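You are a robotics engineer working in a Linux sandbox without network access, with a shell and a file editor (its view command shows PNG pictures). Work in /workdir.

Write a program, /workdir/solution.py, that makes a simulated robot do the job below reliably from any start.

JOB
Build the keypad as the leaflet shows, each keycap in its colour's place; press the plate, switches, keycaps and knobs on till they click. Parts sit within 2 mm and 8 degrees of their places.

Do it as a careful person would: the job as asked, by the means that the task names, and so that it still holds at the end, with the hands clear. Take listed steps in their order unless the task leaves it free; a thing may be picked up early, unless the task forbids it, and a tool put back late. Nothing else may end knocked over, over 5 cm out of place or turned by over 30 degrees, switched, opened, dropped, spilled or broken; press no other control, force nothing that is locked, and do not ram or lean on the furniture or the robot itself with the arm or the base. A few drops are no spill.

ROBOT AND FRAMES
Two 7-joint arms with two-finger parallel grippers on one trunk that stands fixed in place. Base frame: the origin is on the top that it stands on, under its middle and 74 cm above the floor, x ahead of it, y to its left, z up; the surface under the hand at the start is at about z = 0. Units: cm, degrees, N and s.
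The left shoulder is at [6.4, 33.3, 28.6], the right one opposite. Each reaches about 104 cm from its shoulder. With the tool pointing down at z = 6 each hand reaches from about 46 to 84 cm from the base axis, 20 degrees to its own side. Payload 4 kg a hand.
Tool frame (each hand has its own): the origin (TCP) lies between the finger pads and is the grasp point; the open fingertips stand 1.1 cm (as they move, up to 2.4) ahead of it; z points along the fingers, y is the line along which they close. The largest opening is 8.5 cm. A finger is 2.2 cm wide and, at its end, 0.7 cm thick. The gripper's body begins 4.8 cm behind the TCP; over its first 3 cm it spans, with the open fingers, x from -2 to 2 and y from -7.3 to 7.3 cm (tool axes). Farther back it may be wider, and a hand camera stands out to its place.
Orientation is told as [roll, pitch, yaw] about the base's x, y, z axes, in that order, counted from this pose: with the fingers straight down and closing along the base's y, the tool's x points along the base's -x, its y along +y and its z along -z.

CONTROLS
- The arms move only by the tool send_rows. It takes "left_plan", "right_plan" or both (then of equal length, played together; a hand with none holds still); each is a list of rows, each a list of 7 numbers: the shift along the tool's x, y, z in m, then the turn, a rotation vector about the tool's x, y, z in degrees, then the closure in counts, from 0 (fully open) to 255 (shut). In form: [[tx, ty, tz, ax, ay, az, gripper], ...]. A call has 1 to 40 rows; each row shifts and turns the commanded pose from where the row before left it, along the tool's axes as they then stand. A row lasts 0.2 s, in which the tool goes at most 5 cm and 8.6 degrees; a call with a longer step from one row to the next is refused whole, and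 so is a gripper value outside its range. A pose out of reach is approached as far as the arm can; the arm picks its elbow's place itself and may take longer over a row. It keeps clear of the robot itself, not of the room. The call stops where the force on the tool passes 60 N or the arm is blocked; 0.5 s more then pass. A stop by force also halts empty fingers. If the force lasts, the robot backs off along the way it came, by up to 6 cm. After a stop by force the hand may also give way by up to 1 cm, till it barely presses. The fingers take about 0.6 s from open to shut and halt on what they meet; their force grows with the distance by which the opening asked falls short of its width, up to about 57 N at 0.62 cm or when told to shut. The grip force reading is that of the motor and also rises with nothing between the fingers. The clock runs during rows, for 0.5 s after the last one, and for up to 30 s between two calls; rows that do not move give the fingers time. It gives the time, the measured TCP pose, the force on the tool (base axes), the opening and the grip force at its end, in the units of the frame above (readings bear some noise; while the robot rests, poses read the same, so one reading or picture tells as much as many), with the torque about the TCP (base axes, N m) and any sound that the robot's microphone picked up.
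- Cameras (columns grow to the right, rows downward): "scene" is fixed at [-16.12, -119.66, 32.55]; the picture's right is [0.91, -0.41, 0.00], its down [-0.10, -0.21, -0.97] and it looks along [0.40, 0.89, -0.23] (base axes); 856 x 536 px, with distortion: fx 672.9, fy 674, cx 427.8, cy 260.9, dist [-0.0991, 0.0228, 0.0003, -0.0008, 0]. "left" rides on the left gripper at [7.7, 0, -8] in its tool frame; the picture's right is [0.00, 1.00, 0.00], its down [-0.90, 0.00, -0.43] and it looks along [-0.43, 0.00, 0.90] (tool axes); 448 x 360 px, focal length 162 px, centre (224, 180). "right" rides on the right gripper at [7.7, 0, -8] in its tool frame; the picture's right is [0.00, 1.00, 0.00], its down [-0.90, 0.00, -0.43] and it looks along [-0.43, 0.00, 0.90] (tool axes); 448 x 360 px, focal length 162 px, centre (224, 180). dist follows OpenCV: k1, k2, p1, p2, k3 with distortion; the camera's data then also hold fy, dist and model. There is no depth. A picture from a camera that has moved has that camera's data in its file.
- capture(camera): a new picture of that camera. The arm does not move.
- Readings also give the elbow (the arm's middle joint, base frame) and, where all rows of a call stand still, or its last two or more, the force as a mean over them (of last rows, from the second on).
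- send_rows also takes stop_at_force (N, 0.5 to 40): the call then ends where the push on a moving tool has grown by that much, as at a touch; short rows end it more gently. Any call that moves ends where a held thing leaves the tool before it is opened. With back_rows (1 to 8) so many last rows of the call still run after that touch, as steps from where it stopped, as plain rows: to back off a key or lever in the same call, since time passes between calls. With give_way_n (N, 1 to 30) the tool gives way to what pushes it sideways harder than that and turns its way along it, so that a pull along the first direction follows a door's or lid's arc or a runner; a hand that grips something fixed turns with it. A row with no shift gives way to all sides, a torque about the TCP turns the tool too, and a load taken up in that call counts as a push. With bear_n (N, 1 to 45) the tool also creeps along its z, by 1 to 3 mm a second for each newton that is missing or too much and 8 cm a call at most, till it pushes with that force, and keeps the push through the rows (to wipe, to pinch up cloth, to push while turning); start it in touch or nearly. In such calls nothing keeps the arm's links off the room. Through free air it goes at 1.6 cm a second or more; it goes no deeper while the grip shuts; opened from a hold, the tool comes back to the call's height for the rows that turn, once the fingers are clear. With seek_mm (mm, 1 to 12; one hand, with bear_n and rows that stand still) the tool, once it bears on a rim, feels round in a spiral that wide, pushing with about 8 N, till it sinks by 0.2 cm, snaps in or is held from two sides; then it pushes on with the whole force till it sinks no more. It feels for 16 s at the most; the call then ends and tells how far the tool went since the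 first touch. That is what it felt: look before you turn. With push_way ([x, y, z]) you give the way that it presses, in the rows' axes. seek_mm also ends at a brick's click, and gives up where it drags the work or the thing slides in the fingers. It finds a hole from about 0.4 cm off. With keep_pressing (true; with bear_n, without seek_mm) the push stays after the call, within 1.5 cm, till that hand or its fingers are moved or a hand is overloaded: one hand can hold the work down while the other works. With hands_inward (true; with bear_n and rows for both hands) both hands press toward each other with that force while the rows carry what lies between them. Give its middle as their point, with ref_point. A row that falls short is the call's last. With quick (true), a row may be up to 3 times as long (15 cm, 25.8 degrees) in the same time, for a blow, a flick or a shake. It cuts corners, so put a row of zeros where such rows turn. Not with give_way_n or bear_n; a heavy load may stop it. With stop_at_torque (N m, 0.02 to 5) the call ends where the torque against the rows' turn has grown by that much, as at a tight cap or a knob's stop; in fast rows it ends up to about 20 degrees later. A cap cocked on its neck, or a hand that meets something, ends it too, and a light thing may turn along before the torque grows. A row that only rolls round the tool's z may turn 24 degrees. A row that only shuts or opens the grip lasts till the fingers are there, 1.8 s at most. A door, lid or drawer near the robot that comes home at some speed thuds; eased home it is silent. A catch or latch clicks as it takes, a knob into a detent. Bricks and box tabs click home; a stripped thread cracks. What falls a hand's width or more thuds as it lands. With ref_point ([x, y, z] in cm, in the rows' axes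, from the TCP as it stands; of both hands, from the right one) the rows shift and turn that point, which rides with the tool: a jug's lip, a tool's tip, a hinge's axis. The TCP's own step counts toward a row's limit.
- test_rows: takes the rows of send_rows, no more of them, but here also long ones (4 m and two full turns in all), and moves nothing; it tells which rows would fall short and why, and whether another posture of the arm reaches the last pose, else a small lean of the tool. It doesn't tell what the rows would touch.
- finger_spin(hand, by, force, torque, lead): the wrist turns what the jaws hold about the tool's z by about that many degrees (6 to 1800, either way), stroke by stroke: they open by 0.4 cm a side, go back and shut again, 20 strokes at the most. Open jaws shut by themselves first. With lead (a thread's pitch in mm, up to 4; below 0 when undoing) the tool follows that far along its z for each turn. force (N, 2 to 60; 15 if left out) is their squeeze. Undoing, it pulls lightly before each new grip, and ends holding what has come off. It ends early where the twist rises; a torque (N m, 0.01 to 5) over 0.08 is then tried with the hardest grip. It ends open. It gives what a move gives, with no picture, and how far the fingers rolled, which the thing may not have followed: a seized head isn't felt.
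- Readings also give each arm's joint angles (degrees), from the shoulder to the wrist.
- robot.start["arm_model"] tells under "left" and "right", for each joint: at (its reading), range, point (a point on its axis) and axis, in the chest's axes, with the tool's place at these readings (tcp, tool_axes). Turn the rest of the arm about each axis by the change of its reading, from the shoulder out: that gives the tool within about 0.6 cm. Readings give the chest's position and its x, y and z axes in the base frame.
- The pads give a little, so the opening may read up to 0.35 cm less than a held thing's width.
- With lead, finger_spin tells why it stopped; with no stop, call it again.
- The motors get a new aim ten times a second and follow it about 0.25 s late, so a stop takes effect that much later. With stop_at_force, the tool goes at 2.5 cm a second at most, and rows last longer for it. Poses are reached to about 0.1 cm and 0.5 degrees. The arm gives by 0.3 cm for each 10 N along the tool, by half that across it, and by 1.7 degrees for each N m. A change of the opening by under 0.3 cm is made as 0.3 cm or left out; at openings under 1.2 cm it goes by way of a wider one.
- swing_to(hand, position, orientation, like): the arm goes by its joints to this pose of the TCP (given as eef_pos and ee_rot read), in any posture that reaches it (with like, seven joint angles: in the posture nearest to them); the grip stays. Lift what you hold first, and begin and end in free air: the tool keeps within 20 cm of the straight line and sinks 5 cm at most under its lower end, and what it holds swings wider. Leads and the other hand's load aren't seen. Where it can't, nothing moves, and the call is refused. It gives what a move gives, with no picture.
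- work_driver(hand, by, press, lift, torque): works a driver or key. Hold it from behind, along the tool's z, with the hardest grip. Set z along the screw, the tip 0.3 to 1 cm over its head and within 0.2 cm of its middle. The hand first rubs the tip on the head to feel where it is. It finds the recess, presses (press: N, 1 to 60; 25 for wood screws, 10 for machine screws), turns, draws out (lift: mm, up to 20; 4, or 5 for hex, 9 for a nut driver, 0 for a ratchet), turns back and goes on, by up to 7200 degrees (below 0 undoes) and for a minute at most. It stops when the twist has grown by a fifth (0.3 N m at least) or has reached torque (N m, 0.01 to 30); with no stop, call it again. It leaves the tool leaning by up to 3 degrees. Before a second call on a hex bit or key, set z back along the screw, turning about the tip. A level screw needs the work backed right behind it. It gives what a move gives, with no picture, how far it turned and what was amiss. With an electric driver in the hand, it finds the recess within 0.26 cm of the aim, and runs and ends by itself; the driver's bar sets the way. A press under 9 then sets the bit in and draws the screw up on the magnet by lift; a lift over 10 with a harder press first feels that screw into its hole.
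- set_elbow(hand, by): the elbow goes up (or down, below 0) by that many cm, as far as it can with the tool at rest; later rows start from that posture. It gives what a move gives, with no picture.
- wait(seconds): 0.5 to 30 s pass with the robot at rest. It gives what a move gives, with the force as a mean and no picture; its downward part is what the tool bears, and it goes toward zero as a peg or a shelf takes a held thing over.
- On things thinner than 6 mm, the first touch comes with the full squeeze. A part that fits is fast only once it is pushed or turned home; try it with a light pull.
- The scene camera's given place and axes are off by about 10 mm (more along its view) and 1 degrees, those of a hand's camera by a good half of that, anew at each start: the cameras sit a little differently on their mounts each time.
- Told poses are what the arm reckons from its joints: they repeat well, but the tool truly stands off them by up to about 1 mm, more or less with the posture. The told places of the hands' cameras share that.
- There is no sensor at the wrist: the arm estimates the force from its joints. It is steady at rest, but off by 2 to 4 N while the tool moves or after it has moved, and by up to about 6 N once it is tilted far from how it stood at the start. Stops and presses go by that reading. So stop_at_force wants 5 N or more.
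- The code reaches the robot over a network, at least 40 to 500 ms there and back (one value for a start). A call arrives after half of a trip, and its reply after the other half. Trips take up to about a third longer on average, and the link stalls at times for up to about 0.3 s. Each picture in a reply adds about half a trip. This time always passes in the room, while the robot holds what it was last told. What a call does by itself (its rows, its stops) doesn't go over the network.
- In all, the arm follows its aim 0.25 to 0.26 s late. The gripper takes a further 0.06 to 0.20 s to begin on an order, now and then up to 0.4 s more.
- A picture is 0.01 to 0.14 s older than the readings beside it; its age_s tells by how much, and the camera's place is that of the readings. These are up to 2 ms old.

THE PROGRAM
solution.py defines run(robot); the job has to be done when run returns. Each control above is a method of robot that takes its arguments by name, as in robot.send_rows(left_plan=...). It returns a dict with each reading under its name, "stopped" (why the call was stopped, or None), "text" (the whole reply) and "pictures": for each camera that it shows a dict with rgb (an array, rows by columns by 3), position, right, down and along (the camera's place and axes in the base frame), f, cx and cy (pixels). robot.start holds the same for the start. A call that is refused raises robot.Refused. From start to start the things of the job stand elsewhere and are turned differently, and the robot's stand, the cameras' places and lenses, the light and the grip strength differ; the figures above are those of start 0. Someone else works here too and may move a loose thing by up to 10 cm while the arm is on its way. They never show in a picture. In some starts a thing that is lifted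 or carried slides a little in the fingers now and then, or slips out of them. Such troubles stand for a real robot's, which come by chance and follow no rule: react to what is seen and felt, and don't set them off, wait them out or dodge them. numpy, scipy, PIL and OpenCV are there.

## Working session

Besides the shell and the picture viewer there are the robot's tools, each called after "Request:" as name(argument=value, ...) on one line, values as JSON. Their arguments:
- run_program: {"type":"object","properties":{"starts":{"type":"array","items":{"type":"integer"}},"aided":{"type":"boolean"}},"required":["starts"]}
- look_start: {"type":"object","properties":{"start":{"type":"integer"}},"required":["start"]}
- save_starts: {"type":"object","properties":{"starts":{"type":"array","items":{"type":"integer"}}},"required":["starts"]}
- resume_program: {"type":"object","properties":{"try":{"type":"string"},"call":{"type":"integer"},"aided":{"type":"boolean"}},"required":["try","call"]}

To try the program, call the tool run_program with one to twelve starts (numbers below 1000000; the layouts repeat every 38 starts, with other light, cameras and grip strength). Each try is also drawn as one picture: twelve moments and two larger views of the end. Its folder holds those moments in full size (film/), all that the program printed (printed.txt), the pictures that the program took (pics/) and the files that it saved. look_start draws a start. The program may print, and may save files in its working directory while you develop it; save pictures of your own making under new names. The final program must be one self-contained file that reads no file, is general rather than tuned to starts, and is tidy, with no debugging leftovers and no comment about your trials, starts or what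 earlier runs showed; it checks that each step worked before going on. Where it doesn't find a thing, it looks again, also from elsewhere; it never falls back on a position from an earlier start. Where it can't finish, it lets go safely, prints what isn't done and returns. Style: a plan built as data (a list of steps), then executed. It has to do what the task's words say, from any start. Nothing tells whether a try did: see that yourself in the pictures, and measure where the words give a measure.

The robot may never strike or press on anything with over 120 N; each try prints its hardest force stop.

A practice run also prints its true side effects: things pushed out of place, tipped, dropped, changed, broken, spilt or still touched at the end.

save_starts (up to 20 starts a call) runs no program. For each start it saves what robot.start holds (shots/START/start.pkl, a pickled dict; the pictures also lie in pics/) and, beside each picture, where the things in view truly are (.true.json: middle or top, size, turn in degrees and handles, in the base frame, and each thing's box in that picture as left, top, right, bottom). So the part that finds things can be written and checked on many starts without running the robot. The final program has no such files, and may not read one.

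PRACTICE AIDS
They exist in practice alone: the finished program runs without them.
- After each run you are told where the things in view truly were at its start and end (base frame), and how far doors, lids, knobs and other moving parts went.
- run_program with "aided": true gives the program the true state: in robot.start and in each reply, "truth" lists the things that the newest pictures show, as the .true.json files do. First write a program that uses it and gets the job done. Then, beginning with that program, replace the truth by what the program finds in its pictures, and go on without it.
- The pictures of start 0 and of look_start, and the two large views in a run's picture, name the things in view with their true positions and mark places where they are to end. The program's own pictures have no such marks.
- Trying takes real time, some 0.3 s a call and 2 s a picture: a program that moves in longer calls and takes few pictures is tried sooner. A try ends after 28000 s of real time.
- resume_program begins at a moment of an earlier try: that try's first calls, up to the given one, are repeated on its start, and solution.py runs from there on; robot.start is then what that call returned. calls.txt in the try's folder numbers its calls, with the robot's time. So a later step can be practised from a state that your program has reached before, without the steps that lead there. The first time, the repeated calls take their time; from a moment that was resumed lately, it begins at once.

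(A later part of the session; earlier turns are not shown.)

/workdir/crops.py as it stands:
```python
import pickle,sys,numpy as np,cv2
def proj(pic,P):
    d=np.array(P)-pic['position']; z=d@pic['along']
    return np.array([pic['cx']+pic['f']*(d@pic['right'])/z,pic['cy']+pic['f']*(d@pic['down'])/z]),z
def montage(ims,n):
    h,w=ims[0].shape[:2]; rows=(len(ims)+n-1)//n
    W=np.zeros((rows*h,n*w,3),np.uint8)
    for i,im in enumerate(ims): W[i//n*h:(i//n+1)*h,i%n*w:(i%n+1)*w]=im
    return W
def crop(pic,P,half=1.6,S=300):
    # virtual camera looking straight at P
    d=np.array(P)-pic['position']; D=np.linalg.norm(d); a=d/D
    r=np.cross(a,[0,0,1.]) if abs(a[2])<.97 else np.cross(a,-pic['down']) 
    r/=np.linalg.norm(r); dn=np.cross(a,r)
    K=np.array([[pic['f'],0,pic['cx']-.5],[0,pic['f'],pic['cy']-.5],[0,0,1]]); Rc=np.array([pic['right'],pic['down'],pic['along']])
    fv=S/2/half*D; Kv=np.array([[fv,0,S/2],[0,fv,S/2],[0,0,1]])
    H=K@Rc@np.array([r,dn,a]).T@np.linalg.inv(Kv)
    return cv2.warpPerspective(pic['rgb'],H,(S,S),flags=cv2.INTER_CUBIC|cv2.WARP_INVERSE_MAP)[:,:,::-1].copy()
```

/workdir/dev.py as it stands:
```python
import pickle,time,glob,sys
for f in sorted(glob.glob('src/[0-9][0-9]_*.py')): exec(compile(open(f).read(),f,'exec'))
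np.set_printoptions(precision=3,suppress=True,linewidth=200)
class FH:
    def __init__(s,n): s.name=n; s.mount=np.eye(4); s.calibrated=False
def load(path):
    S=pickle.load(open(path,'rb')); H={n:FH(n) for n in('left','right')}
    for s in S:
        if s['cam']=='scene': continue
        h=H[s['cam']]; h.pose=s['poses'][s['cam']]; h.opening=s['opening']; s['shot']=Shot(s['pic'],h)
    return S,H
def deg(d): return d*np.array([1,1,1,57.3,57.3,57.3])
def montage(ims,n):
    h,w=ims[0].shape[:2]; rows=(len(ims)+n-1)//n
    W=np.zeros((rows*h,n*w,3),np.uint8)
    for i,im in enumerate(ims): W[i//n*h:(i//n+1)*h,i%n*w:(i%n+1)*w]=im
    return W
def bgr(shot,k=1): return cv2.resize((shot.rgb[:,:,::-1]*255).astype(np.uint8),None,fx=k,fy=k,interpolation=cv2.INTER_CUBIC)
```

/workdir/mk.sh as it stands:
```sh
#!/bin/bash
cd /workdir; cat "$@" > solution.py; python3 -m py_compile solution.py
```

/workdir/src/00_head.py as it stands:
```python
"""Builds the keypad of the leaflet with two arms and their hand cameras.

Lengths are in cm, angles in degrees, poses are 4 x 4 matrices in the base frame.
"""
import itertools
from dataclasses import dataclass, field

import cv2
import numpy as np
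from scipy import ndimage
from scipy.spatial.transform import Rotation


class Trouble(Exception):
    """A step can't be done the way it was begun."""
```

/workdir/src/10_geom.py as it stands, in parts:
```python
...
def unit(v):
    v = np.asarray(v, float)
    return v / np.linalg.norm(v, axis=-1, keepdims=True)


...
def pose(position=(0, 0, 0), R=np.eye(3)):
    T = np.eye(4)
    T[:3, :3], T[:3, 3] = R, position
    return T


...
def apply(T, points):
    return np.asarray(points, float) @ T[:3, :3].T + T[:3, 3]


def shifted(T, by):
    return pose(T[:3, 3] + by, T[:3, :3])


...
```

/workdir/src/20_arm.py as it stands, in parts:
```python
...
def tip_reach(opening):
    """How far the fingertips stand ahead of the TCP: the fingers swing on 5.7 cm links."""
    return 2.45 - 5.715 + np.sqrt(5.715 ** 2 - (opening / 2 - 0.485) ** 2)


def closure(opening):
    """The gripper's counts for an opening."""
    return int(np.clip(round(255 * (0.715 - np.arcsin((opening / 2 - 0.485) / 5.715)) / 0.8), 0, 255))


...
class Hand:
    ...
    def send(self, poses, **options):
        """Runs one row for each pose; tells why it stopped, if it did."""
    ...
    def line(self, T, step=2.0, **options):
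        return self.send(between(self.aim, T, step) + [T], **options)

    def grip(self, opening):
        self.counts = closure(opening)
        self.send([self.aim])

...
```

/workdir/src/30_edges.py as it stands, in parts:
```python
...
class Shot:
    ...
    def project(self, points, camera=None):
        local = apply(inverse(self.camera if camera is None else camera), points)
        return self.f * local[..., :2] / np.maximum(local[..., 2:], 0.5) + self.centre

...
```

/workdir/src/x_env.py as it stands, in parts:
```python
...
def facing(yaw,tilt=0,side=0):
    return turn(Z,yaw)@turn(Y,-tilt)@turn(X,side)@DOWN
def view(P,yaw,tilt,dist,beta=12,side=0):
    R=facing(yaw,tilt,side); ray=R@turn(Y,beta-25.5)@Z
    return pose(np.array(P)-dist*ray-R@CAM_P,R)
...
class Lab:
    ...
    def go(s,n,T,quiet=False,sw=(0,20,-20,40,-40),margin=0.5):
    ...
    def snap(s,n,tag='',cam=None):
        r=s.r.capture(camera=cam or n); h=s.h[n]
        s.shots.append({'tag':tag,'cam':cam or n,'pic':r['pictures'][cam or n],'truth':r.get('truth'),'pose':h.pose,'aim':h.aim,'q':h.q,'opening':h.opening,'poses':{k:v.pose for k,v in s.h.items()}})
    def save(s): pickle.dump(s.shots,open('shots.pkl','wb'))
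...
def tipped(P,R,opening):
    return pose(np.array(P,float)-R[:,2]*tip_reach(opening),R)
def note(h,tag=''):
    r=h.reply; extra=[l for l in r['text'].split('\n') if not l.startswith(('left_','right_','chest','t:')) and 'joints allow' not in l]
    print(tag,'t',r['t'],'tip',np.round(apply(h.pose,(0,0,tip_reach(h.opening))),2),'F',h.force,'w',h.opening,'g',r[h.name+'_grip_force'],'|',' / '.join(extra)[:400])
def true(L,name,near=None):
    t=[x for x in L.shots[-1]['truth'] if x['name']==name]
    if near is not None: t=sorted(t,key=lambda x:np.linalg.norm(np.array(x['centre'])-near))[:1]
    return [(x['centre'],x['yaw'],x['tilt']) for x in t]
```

```bash
cd /workdir && cat > tmp/a.py <<'E'
from dev import *
S,H=load('runs/009_start0/shots.pkl')
g=lambda s: cv2.GaussianBlur(s['shot'].rgb.mean(2),(0,0),0.8)
a=g(S[0]); cv2.imwrite('tmp/m.png',bgr(S[0]['shot'],2))
mask=np.zeros(a.shape,np.uint8); mask[10:190,120:160]=1; mask[10:190,290:370]=1
for s in S[1:]:
    b=g(s); W=np.eye(2,3,dtype=np.float32)
    cc,W=cv2.findTransformECC(a,b,W,cv2.MOTION_TRANSLATION,(3,50,1e-6),mask,1)
    # predicted pixel shift by told pose for a board point
    P=np.array([[21.7+4,-44,1.0]]); pr=(s['shot'].project(P)-S[0]['shot'].project(P))[0]
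    cam=S[0]['shot'].told.copy(); cam[:3,3]+=s['aim'][:3,3]-S[0]['aim'][:3,3]
    pa=(S[0]['shot'].project(P,cam)-S[0]['shot'].project(P))[0]
    print(np.round(W[:,2],2),'told',np.round(pr,2),'aim',np.round(pa,2),np.round(np.degrees(s['q']),1))
E
./py tmp/a.py
```

```text
[-0.02 -0.12] told [-0.08 -0.11] aim [-0.31  0.  ] [-86.4  26.5 -46.1 139.5  32.2  28.9 103.6]
[ 0.02 -0.13] told [-0.08 -0.11] aim [-0.63  0.  ] [-86.4  26.5 -46.1 139.5  32.2  28.9 103.6]
[-0.69 -0.77] told [-0.68 -0.59] aim [-0.94  0.  ] [-86.2  26.6 -46.  139.3  32.2  28.9 103.5]
[-0.71 -0.7 ] told [-0.68 -0.65] aim [-1.25  0.  ] [-86.2  26.6 -46.  139.3  32.2  28.9 103.5]
[-1.28  0.4 ] told [-1.39  0.35] aim [-1.57  0.  ] [-86.   26.5 -46.  139.4  32.2  28.8 103.3]
[-1.31  0.35] told [-1.48  0.36] aim [-1.25  0.  ] [-86.   26.5 -46.  139.4  32.2  28.8 103.3]
[-1.34  0.35] told [-1.5   0.36] aim [-0.94  0.  ] [-86.   26.5 -46.  139.4  32.2  28.8 103.3]
[-1.3   0.33] told [-1.48  0.36] aim [-0.63  0.  ] [-86.   26.5 -46.  139.4  32.2  28.8 103.3]
[-0.49  0.08] told [-0.34 -0.03] aim [-0.31  0.  ] [-86.4  26.5 -46.2 139.5  32.1  28.9 103.5]
[-0.55  0.01] told [-0.36 -0.07] aim [0. 0.] [-86.3  26.5 -46.1 139.5  32.1  28.9 103.5]
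[-0.55  0.02] told [-0.36 -0.05] aim [ 0.31 -0.  ] [-86.3  26.5 -46.1 139.5  32.1  28.9 103.5]
[0.53 0.37] told [0.83 0.6 ] aim [ 0.63 -0.  ] [-86.5  26.4 -46.1 139.6  32.1  28.8 103.6]
[0.38 0.49] told [0.63 0.65] aim [ 0.94 -0.  ] [-86.4  26.4 -46.1 139.6  32.1  28.8 103.6]
[ 1.17 -0.74] told [ 1.   -0.29] aim [ 1.25 -0.  ] [-86.7  26.5 -46.1 139.5  32.2  28.9 103.8]
[ 1.15 -0.65] told [ 0.98 -0.35] aim [ 1.57 -0.  ] [-86.6  26.5 -46.1 139.6  32.2  28.8 103.7]
[ 1.18 -0.63] told [ 0.98 -0.34] aim [1.54 0.32] [-86.6  26.5 -46.1 139.6  32.2  28.8 103.7]
[1.47 0.83] told [1.75 0.85] aim [1.51 0.64] [-86.5  26.3 -46.1 139.8  32.2  28.6 103.6]
[1.49 0.99] told [1.78 1.04] aim [1.48 0.96] [-86.5  26.4 -46.1 139.8  32.2  28.7 103.6]
[1.48 0.82] told [1.79 1.01] aim [1.45 1.28] [-86.5  26.4 -46.1 139.8  32.2  28.7 103.6]
[0.59 1.93] told [0.99 1.87] aim [1.43 1.6 ] [-86.5  26.2 -46.3 139.8  32.   28.8 103.5]
[0.53 1.89] told [1.03 1.7 ] aim [1.45 1.28] [-86.5  26.3 -46.2 139.8  32.1  28.7 103.5]
[1.4 0.7] told [1.73 0.67] aim [1.48 0.96] [-86.7  26.4 -46.1 139.7  32.1  28.7 103.7]
[1.38 0.67] told [1.72 0.63] aim [1.51 0.64] [-86.6  26.3 -46.1 139.7  32.1  28.7 103.7]
[1.44 0.57] told [1.73 0.64] aim [1.54 0.32] [-86.6  26.3 -46.1 139.7  32.1  28.7 103.7]
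[1.39 0.63] told [1.73 0.64] aim [ 1.57 -0.  ] [-86.6  26.3 -46.1 139.7  32.1  28.7 103.7]
[ 1.31 -0.19] told [ 1.61 -0.16] aim [ 1.6  -0.33] [-86.6  26.4 -46.1 139.6  32.2  28.8 103.7]
[ 1.28 -0.18] told [ 1.62 -0.25] aim [ 1.62 -0.65] [-86.6  26.4 -46.1 139.6  32.2  28.8 103.7]
[ 2.05 -1.41] told [ 1.85 -1.21] aim [ 1.65 -0.97] [-86.9  26.5 -46.1 139.5  32.2  28.9 103.9]
[ 2.07 -1.41] told [ 1.92 -1.17] aim [ 1.68 -1.29] [-86.8  26.5 -46.1 139.5  32.2  28.9 103.9]
[ 2.05 -1.44] told [ 1.81 -1.15] aim [ 1.71 -1.62] [-86.8  26.5 -46.1 139.5  32.2  28.9 103.9]
```

```bash
cd /workdir
cat > src/x5.py <<'E'
def run(robot):
    L=Lab(robot); l,r=L.h['left'],L.h['right']; r.counts=closure(4.2)
    R=facing(270,-5)
    r.line(tipped((21.7,-49.05,3.3),R,4.6),step=1); note(r,'near'); L.snap('right'); print(true(L,'switch plate'))
    down=[float(v) for v in r.aim[:3,:3].T@(-Z)]
    r.send([r.aim]*3,bear_n=10,seek_mm=3,push_way=down); note(r,'seek'); L.snap('right'); print(true(L,'switch plate'))
    r.aim=r.pose
    r.send([r.aim]*10,bear_n=25,push_way=down); note(r,'bear'); L.snap('right'); print(true(L,'switch plate'))
    r.aim=r.pose
    r.grip(5.6); note(r,'open'); r.line(shifted(r.aim,Z*5)); L.snap('right'); print(true(L,'switch plate'))
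    L.save()
E
./mk.sh src/00_head.py src/10_geom.py src/20_arm.py src/x_env.py src/x5.py
```

```text
(no output)
```

Request:
resume_program(try="007_start0", call=46, aided=true)

```text
start 0: the program ran to its end; ended at 109 s after 9 calls; force stops 0; side effects: none; picture: runs/010_start0/film.png
truly, at the start (base frame, cm): keypad circuit board middle [31.3, -30.4, 3.5], turned -90.0 degrees; switch plate middle [31.3, -55.6, 2.5], turned -90.0 degrees; key switch middle [22.6, -8.4, 0.9], turned 20.0 degrees; key switch middle [18.9, -29.4, 1.9], turned -61.0 degrees; key switch middle [33.1, -15.6, 1.9], turned 161.0 degrees; key switch middle [26.3, -18.1, 1.9], turned -70.0 degrees; square keycap middle [16.5, -49.7, 1.6], turned -68.0 degrees; square keycap middle [14.2, -68.0, 0.9], turned 16.0 degrees; square keycap middle [27.2, -66.4, 1.6], turned -36.0 degrees; square keycap middle [28.3, -41.0, 1.6], turned 159.0 degrees; square keycap middle [16.6, -45.6, 1.6], turned 161.0 degrees; square keycap middle [16.7, -73.8, 1.6], turned 13.0 degrees; encoder knob middle [32.2, -9.3, 0.9], turned 77.0 degrees; encoder knob middle [23.9, -76.8, 1.0], turned -179.0 degrees; keypad leaflet middle [45.4, -43.7, 13.3], turned -90.0 degrees; badge tin middle [27.0, -3.0, 0.9], turned -100.0 degrees
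truly, at the end (base frame, cm): keypad circuit board middle [21.7, -43.1, 3.5], turned -90.0 degrees; switch plate middle [21.7, -43.1, 2.8], turned -90.0 degrees; key switch middle [22.6, -8.4, 0.9], turned 20.0 degrees; key switch middle [18.9, -29.4, 1.9], turned -61.0 degrees; key switch middle [33.1, -15.6, 1.9], turned 161.0 degrees; key switch middle [12.5, -9.3, 0.7], turned -163.0 degrees; key switch middle [26.3, -18.1, 1.9], turned -70.0 degrees; key switch middle [13.1, -16.8, 0.7], turned 43.0 degrees; square keycap middle [16.5, -49.7, 1.6], turned -68.0 degrees; square keycap middle [14.2, -68.0, 0.9], turned 16.0 degrees; square keycap middle [27.2, -66.4, 1.6], turned -36.0 degrees; square keycap middle [28.3, -41.0, 1.6], turned 159.0 degrees; square keycap middle [16.6, -45.6, 1.6], turned 161.0 degrees; square keycap middle [16.7, -73.8, 1.6], turned 13.0 degrees; encoder knob middle [32.2, -9.3, 0.9], turned 77.0 degrees; keypad case middle [21.7, -43.1, 1.9], turned -90.0 degrees
keys ['stopped', 'text', 't', 'chest position', 'chest axes', 'truth', 'pictures', 'arm_model']
near t 98.1 tip [ 21.7  -49.08   3.28] F [ 0.2 -1.2 -0.1] w 4.59 g 55.4 | 
[([21.7, -43.2, 3.4], -90.0, 0)]
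seek t 102.0 tip [ 21.74 -49.03   2.61] F [ 1.3 -0.9 -0.2] w 4.59 g 54.8 | the right tool went since the first touch: [0.02, 0.06, -0.48] / stopped in row 3 (right hand): it sank and bears again, or is held from two sides; the commanded pose is now the measured one
[([21.7, -43.1, 2.8], -90.0, 1)]
bear t 104.8 tip [ 21.75 -49.05   2.46] F [-0.5  0.5 20.5] w 4.59 g 55.2 | 
[([21.7, -43.1, 2.7], -90.0, 1)]
open t 107.5 tip [ 21.74 -49.03   2.74] F [ 0.1  0.5 -0.1] w 5.33 g 0.1 | 
[([21.7, -43.1, 2.8], -90.0, 0)]
```

```bash
cd /workdir && cat > src/x5.py <<'E'
def press(h,n,rows=8,**k):
    down=[float(v) for v in h.aim[:3,:3].T@(-Z)]
    h.send([h.aim]*rows,bear_n=n,push_way=down,**k); note(h,'press %s'%n); h.aim=h.pose
def run(robot):
    L=Lab(robot); l,r=L.h['left'],L.h['right']; r.counts=closure(5.6)
    r.grip(0)
    R=facing(270,-18)
    r.line(tipped((21.7,-43.4,6),R,0),step=1);
    r.line(tipped((21.7,-43.4,3.6),R,0),step=1); note(r,'near')
    for n in (8,15,25,35,45):
        press(r,n); L.snap('right'); print(true(L,'switch plate'))
    r.line(shifted(r.aim,Z*3)); L.snap('right'); print(true(L,'switch plate'))
    L.save()
E
./mk.sh src/00_head.py src/10_geom.py src/20_arm.py src/x_env.py src/x5.py; tail -3 runs/010_start0/calls.txt
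```

```text
53 107.5 s send_rows
54 109.0 s send_rows
55 109.1 s capture
```

Request:
resume_program(try="010_start0", call=54, aided=true)

```text
start 0: the program ran to its end; ended at 128 s after 15 calls; force stops 0; side effects: none; picture: runs/011_start0/film.png
truly, at the start (base frame, cm): keypad circuit board middle [31.3, -30.4, 3.5], turned -90.0 degrees; switch plate middle [31.3, -55.6, 2.5], turned -90.0 degrees; key switch middle [22.6, -8.4, 0.9], turned 20.0 degrees; key switch middle [18.9, -29.4, 1.9], turned -61.0 degrees; key switch middle [33.1, -15.6, 1.9], turned 161.0 degrees; key switch middle [26.3, -18.1, 1.9], turned -70.0 degrees; square keycap middle [16.5, -49.7, 1.6], turned -68.0 degrees; square keycap middle [14.2, -68.0, 0.9], turned 16.0 degrees; square keycap middle [27.2, -66.4, 1.6], turned -36.0 degrees; square keycap middle [28.3, -41.0, 1.6], turned 159.0 degrees; square keycap middle [16.6, -45.6, 1.6], turned 161.0 degrees; square keycap middle [16.7, -73.8, 1.6], turned 13.0 degrees; encoder knob middle [32.2, -9.3, 0.9], turned 77.0 degrees; encoder knob middle [23.9, -76.8, 1.0], turned -179.0 degrees; keypad leaflet middle [45.4, -43.7, 13.3], turned -90.0 degrees; badge tin middle [27.0, -3.0, 0.9], turned -100.0 degrees
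truly, at the end (base frame, cm): keypad circuit board middle [21.7, -43.1, 3.5], turned -90.0 degrees; switch plate middle [21.7, -43.1, 2.6], turned -90.0 degrees; key switch middle [22.6, -8.4, 0.9], turned 20.0 degrees; key switch middle [18.9, -29.4, 1.9], turned -61.0 degrees; key switch middle [33.1, -15.6, 1.9], turned 161.0 degrees; key switch middle [12.5, -9.3, 0.7], turned -163.0 degrees; key switch middle [26.3, -18.1, 1.9], turned -70.0 degrees; key switch middle [13.1, -16.8, 0.7], turned 43.0 degrees; square keycap middle [16.5, -49.7, 1.6], turned -68.0 degrees; square keycap middle [14.2, -68.0, 0.9], turned 16.0 degrees; square keycap middle [27.2, -66.4, 1.6], turned -36.0 degrees; square keycap middle [28.3, -41.0, 1.6], turned 159.0 degrees; square keycap middle [16.6, -45.6, 1.6], turned 161.0 degrees; square keycap middle [16.7, -73.8, 1.6], turned 13.0 degrees; encoder knob middle [32.2, -9.3, 0.9], turned 77.0 degrees; keypad case middle [21.7, -43.1, 1.9], turned -90.0 degrees
keys ['stopped', 'text', 't', 'chest position', 'chest axes', 'truth', 'pictures', 'arm_model']
near t 114.0 tip [ 21.72 -43.47   3.54] F [ 0.4 -1.3 -0.5] w 0.0 g 45.8 | 
press 8 t 116.3 tip [ 21.72 -43.43   2.9 ] F [-1.3 -1.3  8.2] w 0.0 g 47.6 | 
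[([21.7, -43.1, 2.7], -90.0, 0)]
press 15 t 118.7 tip [ 21.73 -43.43   2.88] F [-1.5 -1.1 14.8] w 0.0 g 46.7 | 
[([21.7, -43.1, 2.7], -90.0, 0)]
press 25 t 121.2 tip [ 21.74 -43.42   2.85] F [-1.5 -1.  25. ] w 0.0 g 47.0 | 
[([21.7, -43.1, 2.7], -90.0, 0)]
press 35 t 123.6 tip [ 21.74 -43.4    2.75] F [-1.   0.4 34.9] w 0.0 g 47.0 | heard: snap
[([21.7, -43.1, 2.6], -90.0, 0)]
press 45 t 126.0 tip [ 21.74 -43.41   2.74] F [-1.3  0.2 45. ] w 0.0 g 46.8 | 
[([21.7, -43.1, 2.6], -90.0, 0)]
[([21.7, -43.1, 2.6], -90.0, 0)]
```

```bash
cd /workdir
cat > tmp/a.py <<'E'
import pickle,numpy as np,cv2
from crops import *
S=pickle.load(open('runs/005_start0/shots.pkl','rb'))
print(S[0].keys())
for i,s in enumerate(S): print(i,s['tag'],np.round(s['pic']['position'],1),end=' | ')
E
./py tmp/a.py; cat src/x2.py | head -60
```

```text
dict_keys(['tag', 'cam', 'stopped', 'taken', 'truth', 'pictures', 'last'])
def run(robot):
    g=Rig(robot)
    g.go('right',((36,-53,33),rpy(0,0,0)),((25,-65,25),rpy(0,0,60)))
    h='left'
    g.go(h,((30,-5,25),rpy(0,0,-90)))
    for P,name in (((22.6,-8.4,0.9),'swA'),((13.1,-16.8,.7),'swB'),((12.5,-9.3,.7),'swC'),((32.2,-9.3,.9),'knob')):
        for yaw,tilt,off,dist in ((-90,45,45,6.),(-135,45,45,6.),(-45,45,45,6.),(-90,22,0,6.5)) + (((-90,50,65,8.),(0,45,45,6)) if name=='swA' else ()):
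            tryview(g,h,P,yaw,tilt,off,dist,name)
    g.go(h,((30,-5,25),rpy(0,0,-90)))
    h='right'
    for P,name in (((23.9,-76.8,1.0),'knobS'),((14.2,-68,.9),'capS'),((27.2,-66.4,1.6),'cap')):
        for yaw,tilt,off,dist in ((-90,40,45,7.),(-135,40,45,7.),(-45,40,45,7.),(0,40,45,7),(180,40,45,7),(0,22,0,7.)):
            if name=='knobS' and yaw not in(0,180): continue
            tryview(g,h,P,yaw,tilt,off,dist,name)
    g.save()Traceback (most recent call last):
  File "/workdir/tmp/a.py", line 5, in <module>
    for i,s in enumerate(S): print(i,s['tag'],np.round(s['pic']['position'],1),end=' | ')
                                                       ~^^^^^^^
KeyError: 'pic'
```

```bash
cd /workdir && cat > tmp/a.py <<'E'
import pickle,numpy as np,cv2
from crops import *
S=pickle.load(open('runs/005_start0/shots.pkl','rb'))
P={'swA':(22.6,-8.4,0.9),'swB':(13.1,-16.8,.7),'swC':(12.5,-9.3,.7),'knob':(32.2,-9.3,.9),'knobS':(23.9,-76.8,1.0),'capS':(14.2,-68,.9),'cap':(27.2,-66.4,1.6)}
ims=[]
for i,s in enumerate(S):
    pic=s['pictures'][s['cam']]; n=s['tag'].split()[0] if isinstance(s['tag'],str) else s['tag'][0]
    n=[k for k in P if str(s['tag']).startswith(k) or str(s['tag']).startswith("('"+k)]
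    n=sorted(n,key=len)[-1]
    im=crop(pic,P[n],1.9,220); cv2.putText(im,f'{i} {n}',(2,12),0,0.4,(0,0,255)); ims.append(im)
cv2.imwrite('tmp/m.png',montage(ims,6))
E
./py tmp/a.py
```

```text
(no output)
```

View /workdir/tmp/m.png

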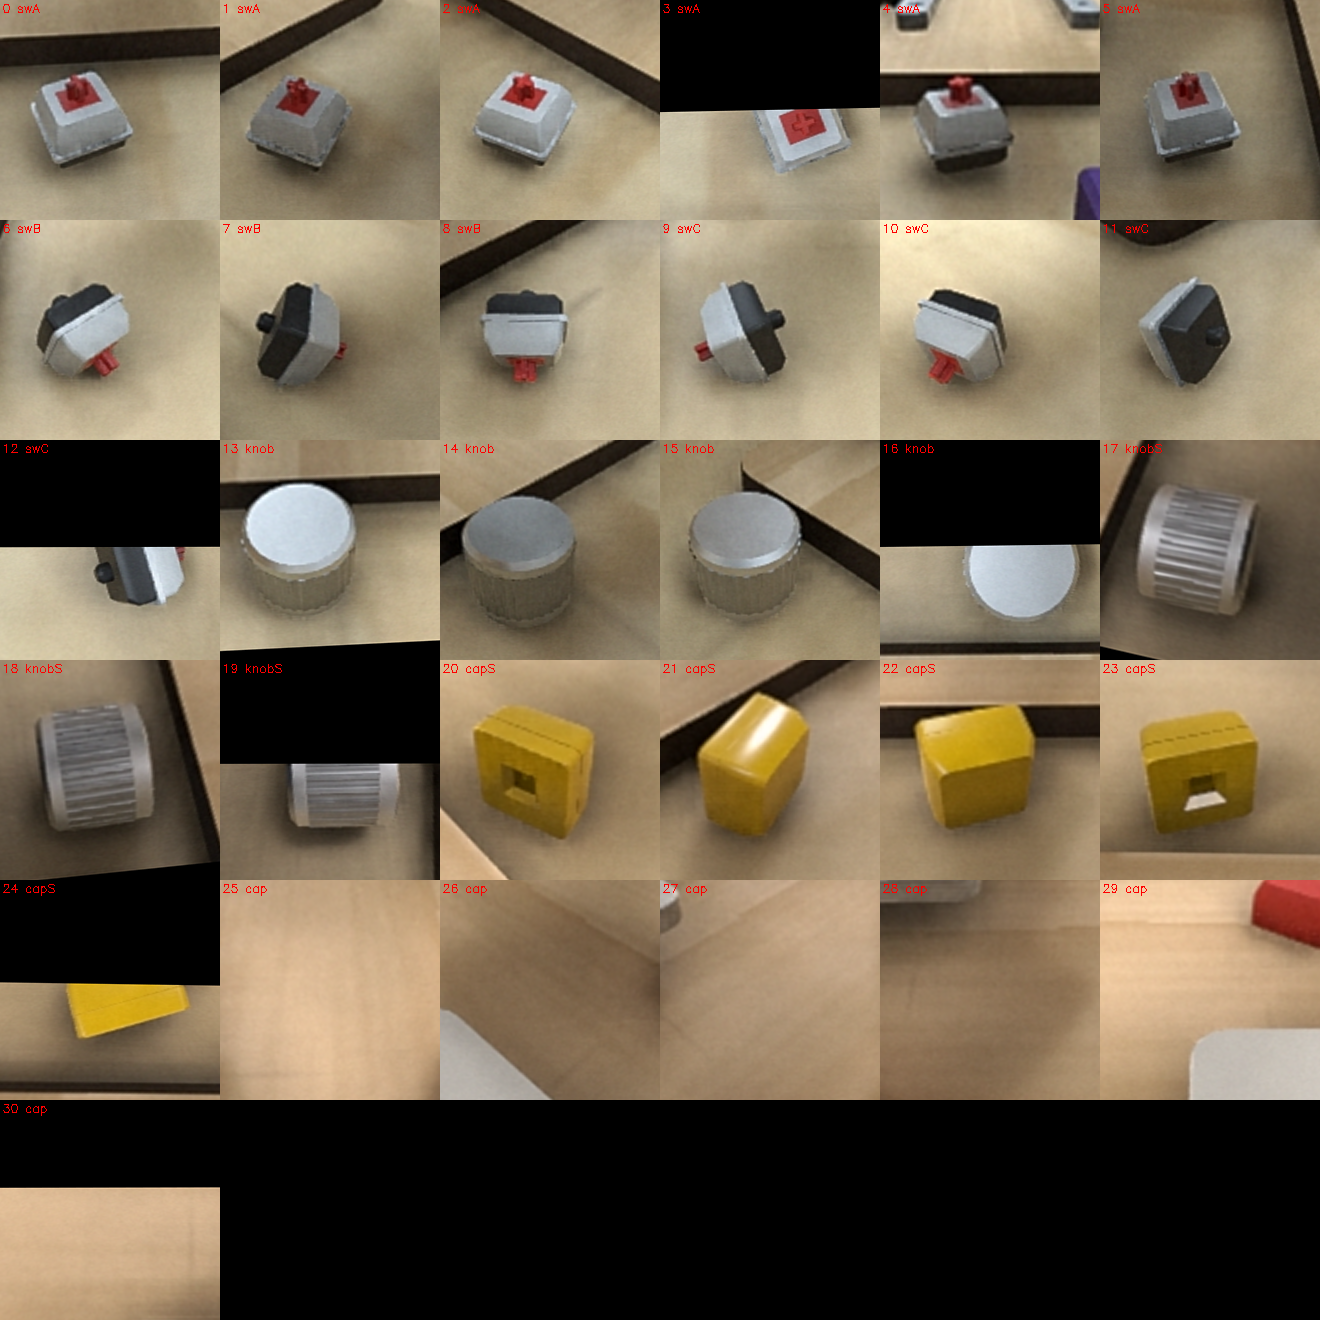

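```bash
cd /workdir && cat >> src/x_env.py <<'E'
def press(h,n,rows=8,**k):
    down=[float(v) for v in h.aim[:3,:3].T@(-Z)]
    h.send([h.aim]*rows,bear_n=n,push_way=down,**k); note(h,'press %s'%n); h.aim=h.pose
def tr(L,n,name,near,tag=''):
    L.snap(n,tag); print('   ',tag,true(L,name,np.array(near)))
E
cat > src/x5.py <<'E'
def run(robot):
    L=Lab(robot); l,r=L.h['left'],L.h['right']; r.counts=255; l.counts=closure(5.6)
    L.go('right',pose((22,-66,16),facing(270)))
    l.grip(2.8)
    R=facing(119,-4); P=np.array([18.9,-29.4,1.68]); S='key switch'
    L.go('left',tipped(P+Z*3,R,1.56)); tr(L,'left',S,P,'above')
    l.line(tipped(P,R,1.56),step=1); tr(L,'left',S,P,'at')
    l.grip(1.35); note(l,'grip'); tr(L,'left',S,P,'gripped')
    l.line(shifted(l.aim,Z*4.5)); tr(L,'left',S,P+Z*4.5,'lifted')
    R=facing(90,-4); Q=np.array([21.7,-37.85,2.87-0.15])
    l.line(tipped(Q+Z*3.4,R,1.56)); l.line(tipped(Q+Z*1.1,R,1.56),step=1); note(l,'over'); tr(L,'left',S,Q,'over')
    l.line(tipped(Q,R,1.56),step=0.06,stop_at_force=6); note(l,'down'); tr(L,'left',S,Q,'down')
    l.grip(2.4); l.line(shifted(l.aim,Z*3)); tr(L,'left',S,Q,'left')
    l.grip(0); l.line(tipped(Q+Z*1.9,R,0),step=1)
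    for n in (5,10,15,20,25,35): press(l,n); tr(L,'left',S,Q)
    l.line(shifted(l.aim,Z*3)); tr(L,'left',S,Q,'done')
    L.save()
E
./mk.sh src/00_head.py src/10_geom.py src/20_arm.py src/x_env.py src/x5.py; tail -3 runs/011_start0/calls.txt
```

```text
67 126.2 s capture
68 127.4 s send_rows
69 127.6 s capture
```

Request:
resume_program(try="011_start0", call=68, aided=true)

```text
start 0: the program ran to its end; ended at 168 s after 34 calls; force stops 0; side effects: pad switch1 is still touched; picture: runs/012_start0/film.png
truly, at the start (base frame, cm): keypad circuit board middle [31.3, -30.4, 3.5], turned -90.0 degrees; switch plate middle [31.3, -55.6, 2.5], turned -90.0 degrees; key switch middle [22.6, -8.4, 0.9], turned 20.0 degrees; key switch middle [18.9, -29.4, 1.9], turned -61.0 degrees; key switch middle [33.1, -15.6, 1.9], turned 161.0 degrees; key switch middle [26.3, -18.1, 1.9], turned -70.0 degrees; square keycap middle [16.5, -49.7, 1.6], turned -68.0 degrees; square keycap middle [14.2, -68.0, 0.9], turned 16.0 degrees; square keycap middle [27.2, -66.4, 1.6], turned -36.0 degrees; square keycap middle [28.3, -41.0, 1.6], turned 159.0 degrees; square keycap middle [16.6, -45.6, 1.6], turned 161.0 degrees; square keycap middle [16.7, -73.8, 1.6], turned 13.0 degrees; encoder knob middle [32.2, -9.3, 0.9], turned 77.0 degrees; encoder knob middle [23.9, -76.8, 1.0], turned -179.0 degrees; keypad leaflet middle [45.4, -43.7, 13.3], turned -90.0 degrees; badge tin middle [27.0, -3.0, 0.9], turned -100.0 degrees
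truly, at the end (base frame, cm): keypad circuit board middle [21.7, -43.1, 3.5], turned -90.0 degrees; switch plate middle [21.7, -43.1, 2.6], turned -90.0 degrees; key switch middle [22.6, -8.4, 0.9], turned 20.0 degrees; key switch middle [21.7, -37.9, 3.0], turned -90.0 degrees; key switch middle [33.1, -15.7, 1.9], turned 161.0 degrees; key switch middle [26.3, -18.2, 1.9], turned -70.0 degrees; square keycap middle [16.5, -49.7, 1.6], turned -68.0 degrees; square keycap middle [14.2, -68.0, 0.9], turned 16.0 degrees; square keycap middle [27.2, -66.5, 1.6], turned -36.0 degrees; square keycap middle [28.3, -41.0, 1.6], turned 159.0 degrees; square keycap middle [16.6, -45.6, 1.6], turned 161.0 degrees; square keycap middle [16.7, -73.8, 1.6], turned 13.0 degrees; keypad case middle [21.7, -43.1, 1.9], turned -90.0 degrees; keypad kit board middle [25.5, -43.1, 1.1], turned -90.0 degrees; address label middle [19.8, -85.5, 7.5], turned -90.0 degrees; label feeder middle [24.6, -85.5, 3.8], turned -90.0 degrees
keys ['stopped', 'text', 't', 'chest position', 'chest axes', 'truth', 'pictures', 'arm_model']
right t 130.7 [ 22. -66.  16.] err [-0.07 -0.05 -0.01  0.    0.3  -0.3 ] dq [-37.   9. -51.  -1.  28.   5. -29.]
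left t 134.5 [ 18.8 -29.3   7.1] err [ 0.04 -0.02 -0.03  0.17  0.1  -0.1 ] dq [ 12.   2.  26.   0. -25.   3.  15.]
    above [([18.9, -29.4, 1.9], -61.0, 0)]
    at [([18.9, -29.4, 1.9], -61.0, 0)]
grip t 137.8 tip [ 18.94 -29.36   1.68] F [ 1.2 -1.9 -0.2] w 1.48 g 16.3 | 
    gripped [([19.0, -29.4, 1.9], -61.0, 8)]
    lifted [([18.9, -29.4, 6.4], -61.0, 8)]
over t 142.9 tip [ 21.7  -37.8    3.77] F [-1.1 -1.2  0.1] w 1.48 g 15.9 | 
    over [([21.7, -37.8, 4.0], -90.0, 8)]
down t 146.8 tip [ 21.7  -37.84   3.23] F [-0.6  1.3  0.5] w 1.48 g 16.4 | stopped in row 15 (left hand): the force on the tool changed by as much as was asked; the commanded pose now lies on the row's line, as far along as the tool got
    down [([21.7, -37.9, 3.5], -90.0, 8)]
    left [([21.7, -37.8, 3.2], -89.0, 0)]
press 5 t 154.2 tip [ 21.7  -37.96   3.98] F [1.  0.2 5.2] w 0.0 g 46.6 | 
     [([21.7, -37.9, 3.1], -90.0, 1)]
press 10 t 156.6 tip [ 21.67 -37.97   3.86] F [-0.2  2.  10. ] w 0.0 g 46.7 | heard: snap
     [([21.7, -37.8, 3.0], -90.0, 0)]
press 15 t 159.0 tip [ 21.68 -37.98   3.85] F [-0.7  4.6 15. ] w 0.0 g 46.5 | 
     [([21.7, -37.8, 3.0], -90.0, 0)]
press 20 t 161.4 tip [ 21.7  -38.05   3.85] F [-1.2  6.5 19.7] w 0.0 g 46.7 | 
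     [([21.7, -37.8, 3.0], -90.0, 0)]
press 25 t 163.8 tip [ 21.71 -38.09   3.84] F [-1.3  7.6 25. ] w 0.0 g 46.7 | 
     [([21.7, -37.9, 3.0], -90.0, 0)]
press 35 t 166.3 tip [ 21.72 -38.1    3.83] F [-2.5 13.1 35.1] w 0.0 g 46.8 | 
     [([21.7, -37.9, 3.0], -90.0, 0)]
    done [([21.7, -37.9, 3.0], -90.0, 0)]
```

```bash
cd /workdir && cat > tmp/a.py <<'E'
from dev import *
import sys
S,H=load(sys.argv[1]); idx=eval(sys.argv[2]); 
ims=[]
for i in idx:
    sh=S[i]['shot']; c=sh.project(apply(sh.tool,np.array([[0,0,2.4]])))[0].astype(int)
    im=(sh.rgb[c[1]-45:c[1]+35,c[0]-45:c[0]+45,::-1]*255).astype(np.uint8); im=cv2.resize(im,None,fx=3.5,fy=3.5,interpolation=cv2.INTER_CUBIC)
    cv2.putText(im,f"{i} {S[i]['tag']}",(2,12),0,0.45,(0,0,255)); ims.append(im)
cv2.imwrite('tmp/m.png',montage(ims,4))
E
cp tmp/a.py tipview.py; ./py tipview.py runs/012_start0/shots.pkl "[0,1,2,3,4,5,6,13]"
```

```text
(no output)
```

View /workdir/tmp/m.png

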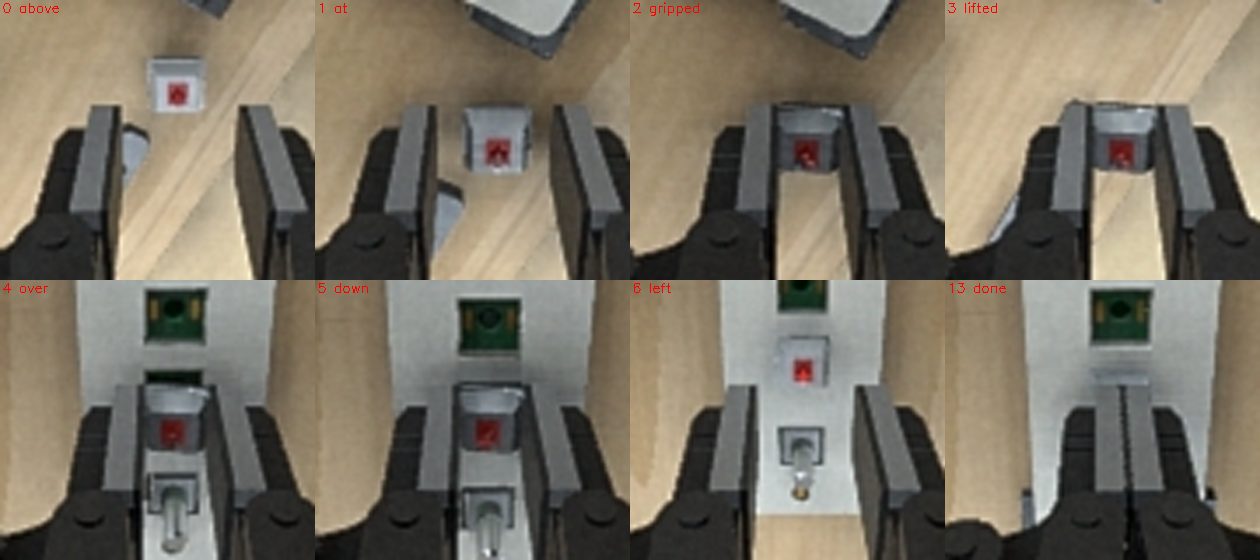

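```bash
cd /workdir
cat > src/x5.py <<'E'
def corner(P,R,w,shift=0.2):
    # low corner of the pad at P (shifted toward the wrist)
    s=-np.sign(R[2,0]); flat=unit(R[:,0]*[1,1,0])*s
    return pose(np.array(P)+flat*shift-R[:,0]*s*1.1-R[:,2]*tip_reach(w),R)
def run(robot):
    L=Lab(robot); l,r=L.h['left'],L.h['right']; r.counts=255; l.counts=255; note(l,'start')
    L.go('left',pose((25,-10,18),facing(90)))
    r.grip(3.0)
    R=facing(292,-28); P=np.array([16.5,-49.75,1.08]); S='square keycap'
    L.env=[b for b in L.env if b.name!='board']
    L.go('right',corner(P+Z*3,R,1.8)); tr(L,'right',S,P,'above')
    r.line(corner(P,R,1.8),step=1); tr(L,'right',S,P,'at')
    r.grip(1.2); note(r,'grip'); tr(L,'right',S,P,'gripped')
    r.line(shifted(r.aim,Z*5.5)); tr(L,'right',S,P+Z*5.5,'lifted')
    R=facing(270,-28); Q=np.array([21.7,-37.87,2.87+0.66+0.08])
    r.line(corner(Q+Z*3,R,1.8)); r.line(corner(Q+Z*0.7,R,1.8),step=1); note(r,'over'); tr(L,'right',S,Q,'over')
    r.line(corner(Q-Z*0.2,R,1.8),step=0.06,stop_at_force=5); note(r,'down'); tr(L,'right',S,Q,'down')
    for n in (6,10,14,18,24):
        press(r,n); tr(L,'right',S,Q)
        if 'snap' in r.reply['text']: break
    r.send([r.aim]); note(r,'rest')
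    r.grip(2.6); note(r,'open'); r.line(shifted(r.aim,Z*4)); note(r,'up'); tr(L,'right',S,Q,'left')
    L.go('right',pose((22,-66,16),facing(270)))
    S='encoder knob'; l.grip(3.4)
    R=facing(90,-2); P=np.array([32.2,-9.35,0.4])
    L.go('left',tipped(P+Z*4,R,2)); tr(L,'left',S,P,'above')
    l.line(tipped(P,R,2),step=1); l.grip(1.3); note(l,'grip'); tr(L,'left',S,P,'gripped')
    l.line(shifted(l.aim,Z*6))
    T=tipped((24,-30,14),facing(90,-2),2); L.go('left',T)
    V=view((24,-30,13.6),90,70,9,beta=-30)
    print(V)
    if L.go('right',V): L.snap('right','socket')
    L.go('right',pose((22,-66,16),facing(270)))
    Q=np.array([21.7,-34.92,4.8+0.4])
    L.go('left',tipped(Q+Z*2,R,2)); l.line(tipped(Q+Z*0.3,R,2),step=1); note(l,'over'); tr(L,'left',S,Q,'over')
    l.line(tipped(Q-Z*1.6,R,2),step=0.06,stop_at_force=5); note(l,'down'); tr(L,'left',S,Q,'down')
    for n in (6,10,14,18,24,30):
        press(l,n); tr(L,'left',S,Q)
        if 'snap' in l.reply['text']: break
    l.grip(3); l.line(shifted(l.aim,Z*5)); tr(L,'left',S,Q,'left')
    L.save()
E
./mk.sh src/00_head.py src/10_geom.py src/20_arm.py src/x_env.py src/x5.py; tail -3 runs/012_start0/calls.txt
```

```text
100 166.4 s capture
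101 167.7 s send_rows
102 167.8 s capture
```

Request:
resume_program(try="012_start0", call=101, aided=true)

```text
start 0: the program ran to its end; ended at 241 s after 53 calls; force stops 0; side effects: none; picture: runs/013_start0/film.png
truly, at the start (base frame, cm): keypad circuit board middle [31.3, -30.4, 3.5], turned -90.0 degrees; switch plate middle [31.3, -55.6, 2.5], turned -90.0 degrees; key switch middle [22.6, -8.4, 0.9], turned 20.0 degrees; key switch middle [18.9, -29.4, 1.9], turned -61.0 degrees; key switch middle [33.1, -15.6, 1.9], turned 161.0 degrees; key switch middle [26.3, -18.1, 1.9], turned -70.0 degrees; square keycap middle [16.5, -49.7, 1.6], turned -68.0 degrees; square keycap middle [14.2, -68.0, 0.9], turned 16.0 degrees; square keycap middle [27.2, -66.4, 1.6], turned -36.0 degrees; square keycap middle [28.3, -41.0, 1.6], turned 159.0 degrees; square keycap middle [16.6, -45.6, 1.6], turned 161.0 degrees; square keycap middle [16.7, -73.8, 1.6], turned 13.0 degrees; encoder knob middle [32.2, -9.3, 0.9], turned 77.0 degrees; encoder knob middle [23.9, -76.8, 1.0], turned -179.0 degrees; keypad leaflet middle [45.4, -43.7, 13.3], turned -90.0 degrees; badge tin middle [27.0, -3.0, 0.9], turned -100.0 degrees
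truly, at the end (base frame, cm): keypad circuit board middle [21.7, -43.2, 3.5], turned -90.0 degrees; switch plate middle [21.7, -43.1, 2.6], turned -90.0 degrees; key switch middle [22.6, -8.4, 0.9], turned 20.0 degrees; key switch middle [21.7, -37.9, 3.0], turned -90.0 degrees; key switch middle [33.1, -15.7, 1.9], turned 161.0 degrees; key switch middle [26.3, -18.2, 1.9], turned -70.0 degrees; square keycap middle [21.7, -37.9, 4.1], turned -90.0 degrees; square keycap middle [14.2, -68.0, 0.9], turned 16.0 degrees; square keycap middle [27.2, -66.5, 1.6], turned -36.0 degrees; square keycap middle [28.3, -41.1, 1.6], turned 159.0 degrees; square keycap middle [16.6, -45.7, 1.6], turned 161.0 degrees; square keycap middle [16.7, -73.9, 1.6], turned 13.0 degrees; encoder knob middle [21.7, -35.0, 4.4], turned 78.0 degrees; encoder knob middle [23.9, -76.8, 1.0], turned -179.0 degrees; keypad case middle [21.7, -43.1, 1.9], turned -90.0 degrees; keypad kit board middle [25.5, -43.1, 1.1], turned -90.0 degrees
w 1.81 g 56.8 | 
     [([21.6, -37.9, 4.2], -90.0, 0)]
press 10 t 192.3 tip [ 21.65 -37.1    4.27] F [ 1.  -0.3  7.3] w 1.81 g 56.7 | 
     [([21.6, -37.9, 4.2], -90.0, 0)]
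press 14 t 194.7 tip [ 21.65 -37.1    4.25] F [ 1.2 -0.3 14.2] w 1.81 g 56.5 | 
     [([21.6, -37.9, 4.2], -90.0, 0)]
press 18 t 197.1 tip [ 21.66 -37.11   4.17] F [ 2.3  2.3 18.1] w 1.81 g 57.2 | heard: snap
     [([21.7, -37.9, 4.1], -90.0, 1)]
rest t 198.1 tip [ 21.66 -37.11   4.17] F [ 2.3  2.2 18. ] w 1.81 g 56.5 | 
open t 200.2 tip [ 21.68 -37.12   4.2 ] F [0.8 0.6 1.1] w 2.41 g 0.0 | 
up t 201.5 tip [ 21.67 -37.09   7.72] F [ 0.2 -0.7 -1.3] w 2.41 g 0.0 | 
    left [([21.7, -37.9, 4.1], -90.0, 0)]
right t 205.0 [ 22. -66.  16.] err [-0.02  0.04 -0.31 -0.4   0.1   0.1 ] dq [-35.   8. -48.  -1.  26.   4. -27.]
left t 208.3 [32.2 -9.3  6.8] err [-0.15 -0.01 -0.01  0.1   0.    0.1 ] dq [  9.   0.  14.   0. -13.   1.  11.]
    above [([32.2, -9.3, 0.9], 77.0, 0)]
grip t 212.1 tip [32.04 -9.41  0.35] F [-0.5 -0.2 -1. ] w 1.96 g 56.9 | 
    gripped [([32.1, -9.3, 0.9], 78.0, 0)]
left t 216.7 [ 24.  -29.9  16.4] err [-0.12 -0.07  0.02 -0.    0.3   0.09] dq [  6.   0.  17.   0. -14.   1.   7.]
[[ -0.     -1.      0.     24.   ]
 [ -0.342   0.      0.94  -27.176]
 [ -0.94    0.     -0.342  12.873]
 [  0.      0.      0.      1.   ]]
no posture right [ 24.  -27.2  12.9]
right t 217.6 [ 22. -66.  16.] err [-0.02  0.05 -0.32 -0.3   0.1   0.1 ] dq [-35.   8. -48.  -0.  26.   4. -27.]
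left t 219.5 [ 21.7 -34.8   9.6] err [-0.09 -0.05  0.08 -0.2  -0.    0.1 ] dq [  5.  -0.  16.   1. -15.   0.   5.]
over t 220.8 tip [ 21.62 -34.99   5.53] F [ 0.9 -1.1 -0.9] w 1.96 g 56.1 | 
    over [([21.6, -34.9, 6.0], 78.0, 0)]
down t 228.1 tip [ 21.64 -35.02   4.05] F [-0.5 -1.3  0.5] w 1.96 g 56.6 | stopped in row 32 (left hand): the force on the tool changed by as much as was asked; the commanded pose now lies on the row's line, as far along as the tool got
    down [([21.6, -35.0, 4.5], 78.0, 0)]
press 6 t 230.5 tip [ 21.66 -35.03   4.03] F [-1.1  1.7  6.8] w 1.96 g 56.9 | 
     [([21.6, -35.0, 4.5], 78.0, 0)]
press 10 t 232.9 tip [ 21.66 -35.04   4.02] F [-1.5  3.1  9.4] w 1.96 g 56.7 | 
     [([21.6, -35.0, 4.5], 78.0, 0)]
press 14 t 235.3 tip [ 21.67 -35.05   4.02] F [-2.   5.1 13.4] w 1.96 g 56.7 | 
     [([21.7, -35.0, 4.5], 78.0, 0)]
press 18 t 237.7 tip [ 21.68 -35.05   3.91] F [-2.5  6.9 18. ] w 1.96 g 56.7 | heard: snap
     [([21.7, -35.0, 4.4], 78.0, 0)]
    left [([21.7, -35.0, 4.4], 78.0, 0)]
```

```bash
cd /workdir && head -22 runs/013_start0/printed.txt | cut -c1-200; ./py tipview.py runs/013_start0/shots.pkl "[0,1,2,4,5,10,12,13,14,19]"
```

```text
keys ['stopped', 'text', 't', 'chest position', 'chest axes', 'truth', 'pictures', 'arm_model']
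start t 167.7 tip [ 21.77 -37.89   3.9 ] F [ 0.7 -3.8  0.9] w 0.0 g 45.6 | 
left t 171.4 [ 25. -10.  18.] err [-0.14 -0.02 -0.01 -0.2  -0.    0.2 ] dq [ 13.   0.  19.   1. -11.   0.   9.]
right t 175.3 [ 16.6 -50.1   6.7] err [-0.03  0.01 -0.01 -0.13  0.04  0.15] dq [-19.  10. -30.  -1.  21.   7. -26.]
    above [([16.5, -49.7, 1.6], -68.0, 0)]
    at [([16.5, -49.7, 1.6], -68.0, 0)]
grip t 178.9 tip [ 16.19 -49.03   1.6 ] F [-0.1 -1.2  0.6] w 1.81 g 56.3 | 
    gripped [([16.5, -49.8, 1.6], -68.0, 0)]
    lifted [([16.5, -49.8, 7.1], -68.0, 0)]
over t 184.4 tip [ 21.61 -37.12   4.75] F [ 0.4 -1.6 -0.1] w 1.81 g 56.7 | 
    over [([21.6, -37.9, 4.7], -90.0, 0)]
down t 187.4 tip [ 21.66 -37.06   4.34] F [1.1 0.  0.5] w 1.81 g 56.9 | stopped in row 11 (right hand): the force on the tool changed by as much as was asked; the commanded pose now lies on the row's 
    down [([21.6, -37.9, 4.3], -90.0, 0)]
press 6 t 189.8 tip [ 21.65 -37.1    4.27] F [ 1.  -0.3  6.8] w 1.81 g 56.8 | 
     [([21.6, -37.9, 4.2], -90.0, 0)]
press 10 t 192.3 tip [ 21.65 -37.1    4.27] F [ 1.  -0.3  7.3] w 1.81 g 56.7 | 
     [([21.6, -37.9, 4.2], -90.0, 0)]
press 14 t 194.7 tip [ 21.65 -37.1    4.25] F [ 1.2 -0.3 14.2] w 1.81 g 56.5 | 
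     [([21.6, -37.9, 4.2], -90.0, 0)]
press 18 t 197.1 tip [ 21.66 -37.11   4.17] F [ 2.3  2.3 18.1] w 1.81 g 57.2 | heard: snap
     [([21.7, -37.9, 4.1], -90.0, 1)]
rest t 198.1 tip [ 21.66 -37.11   4.17] F [ 2.3  2.2 18. ] w 1.81 g 56.5 | 
```

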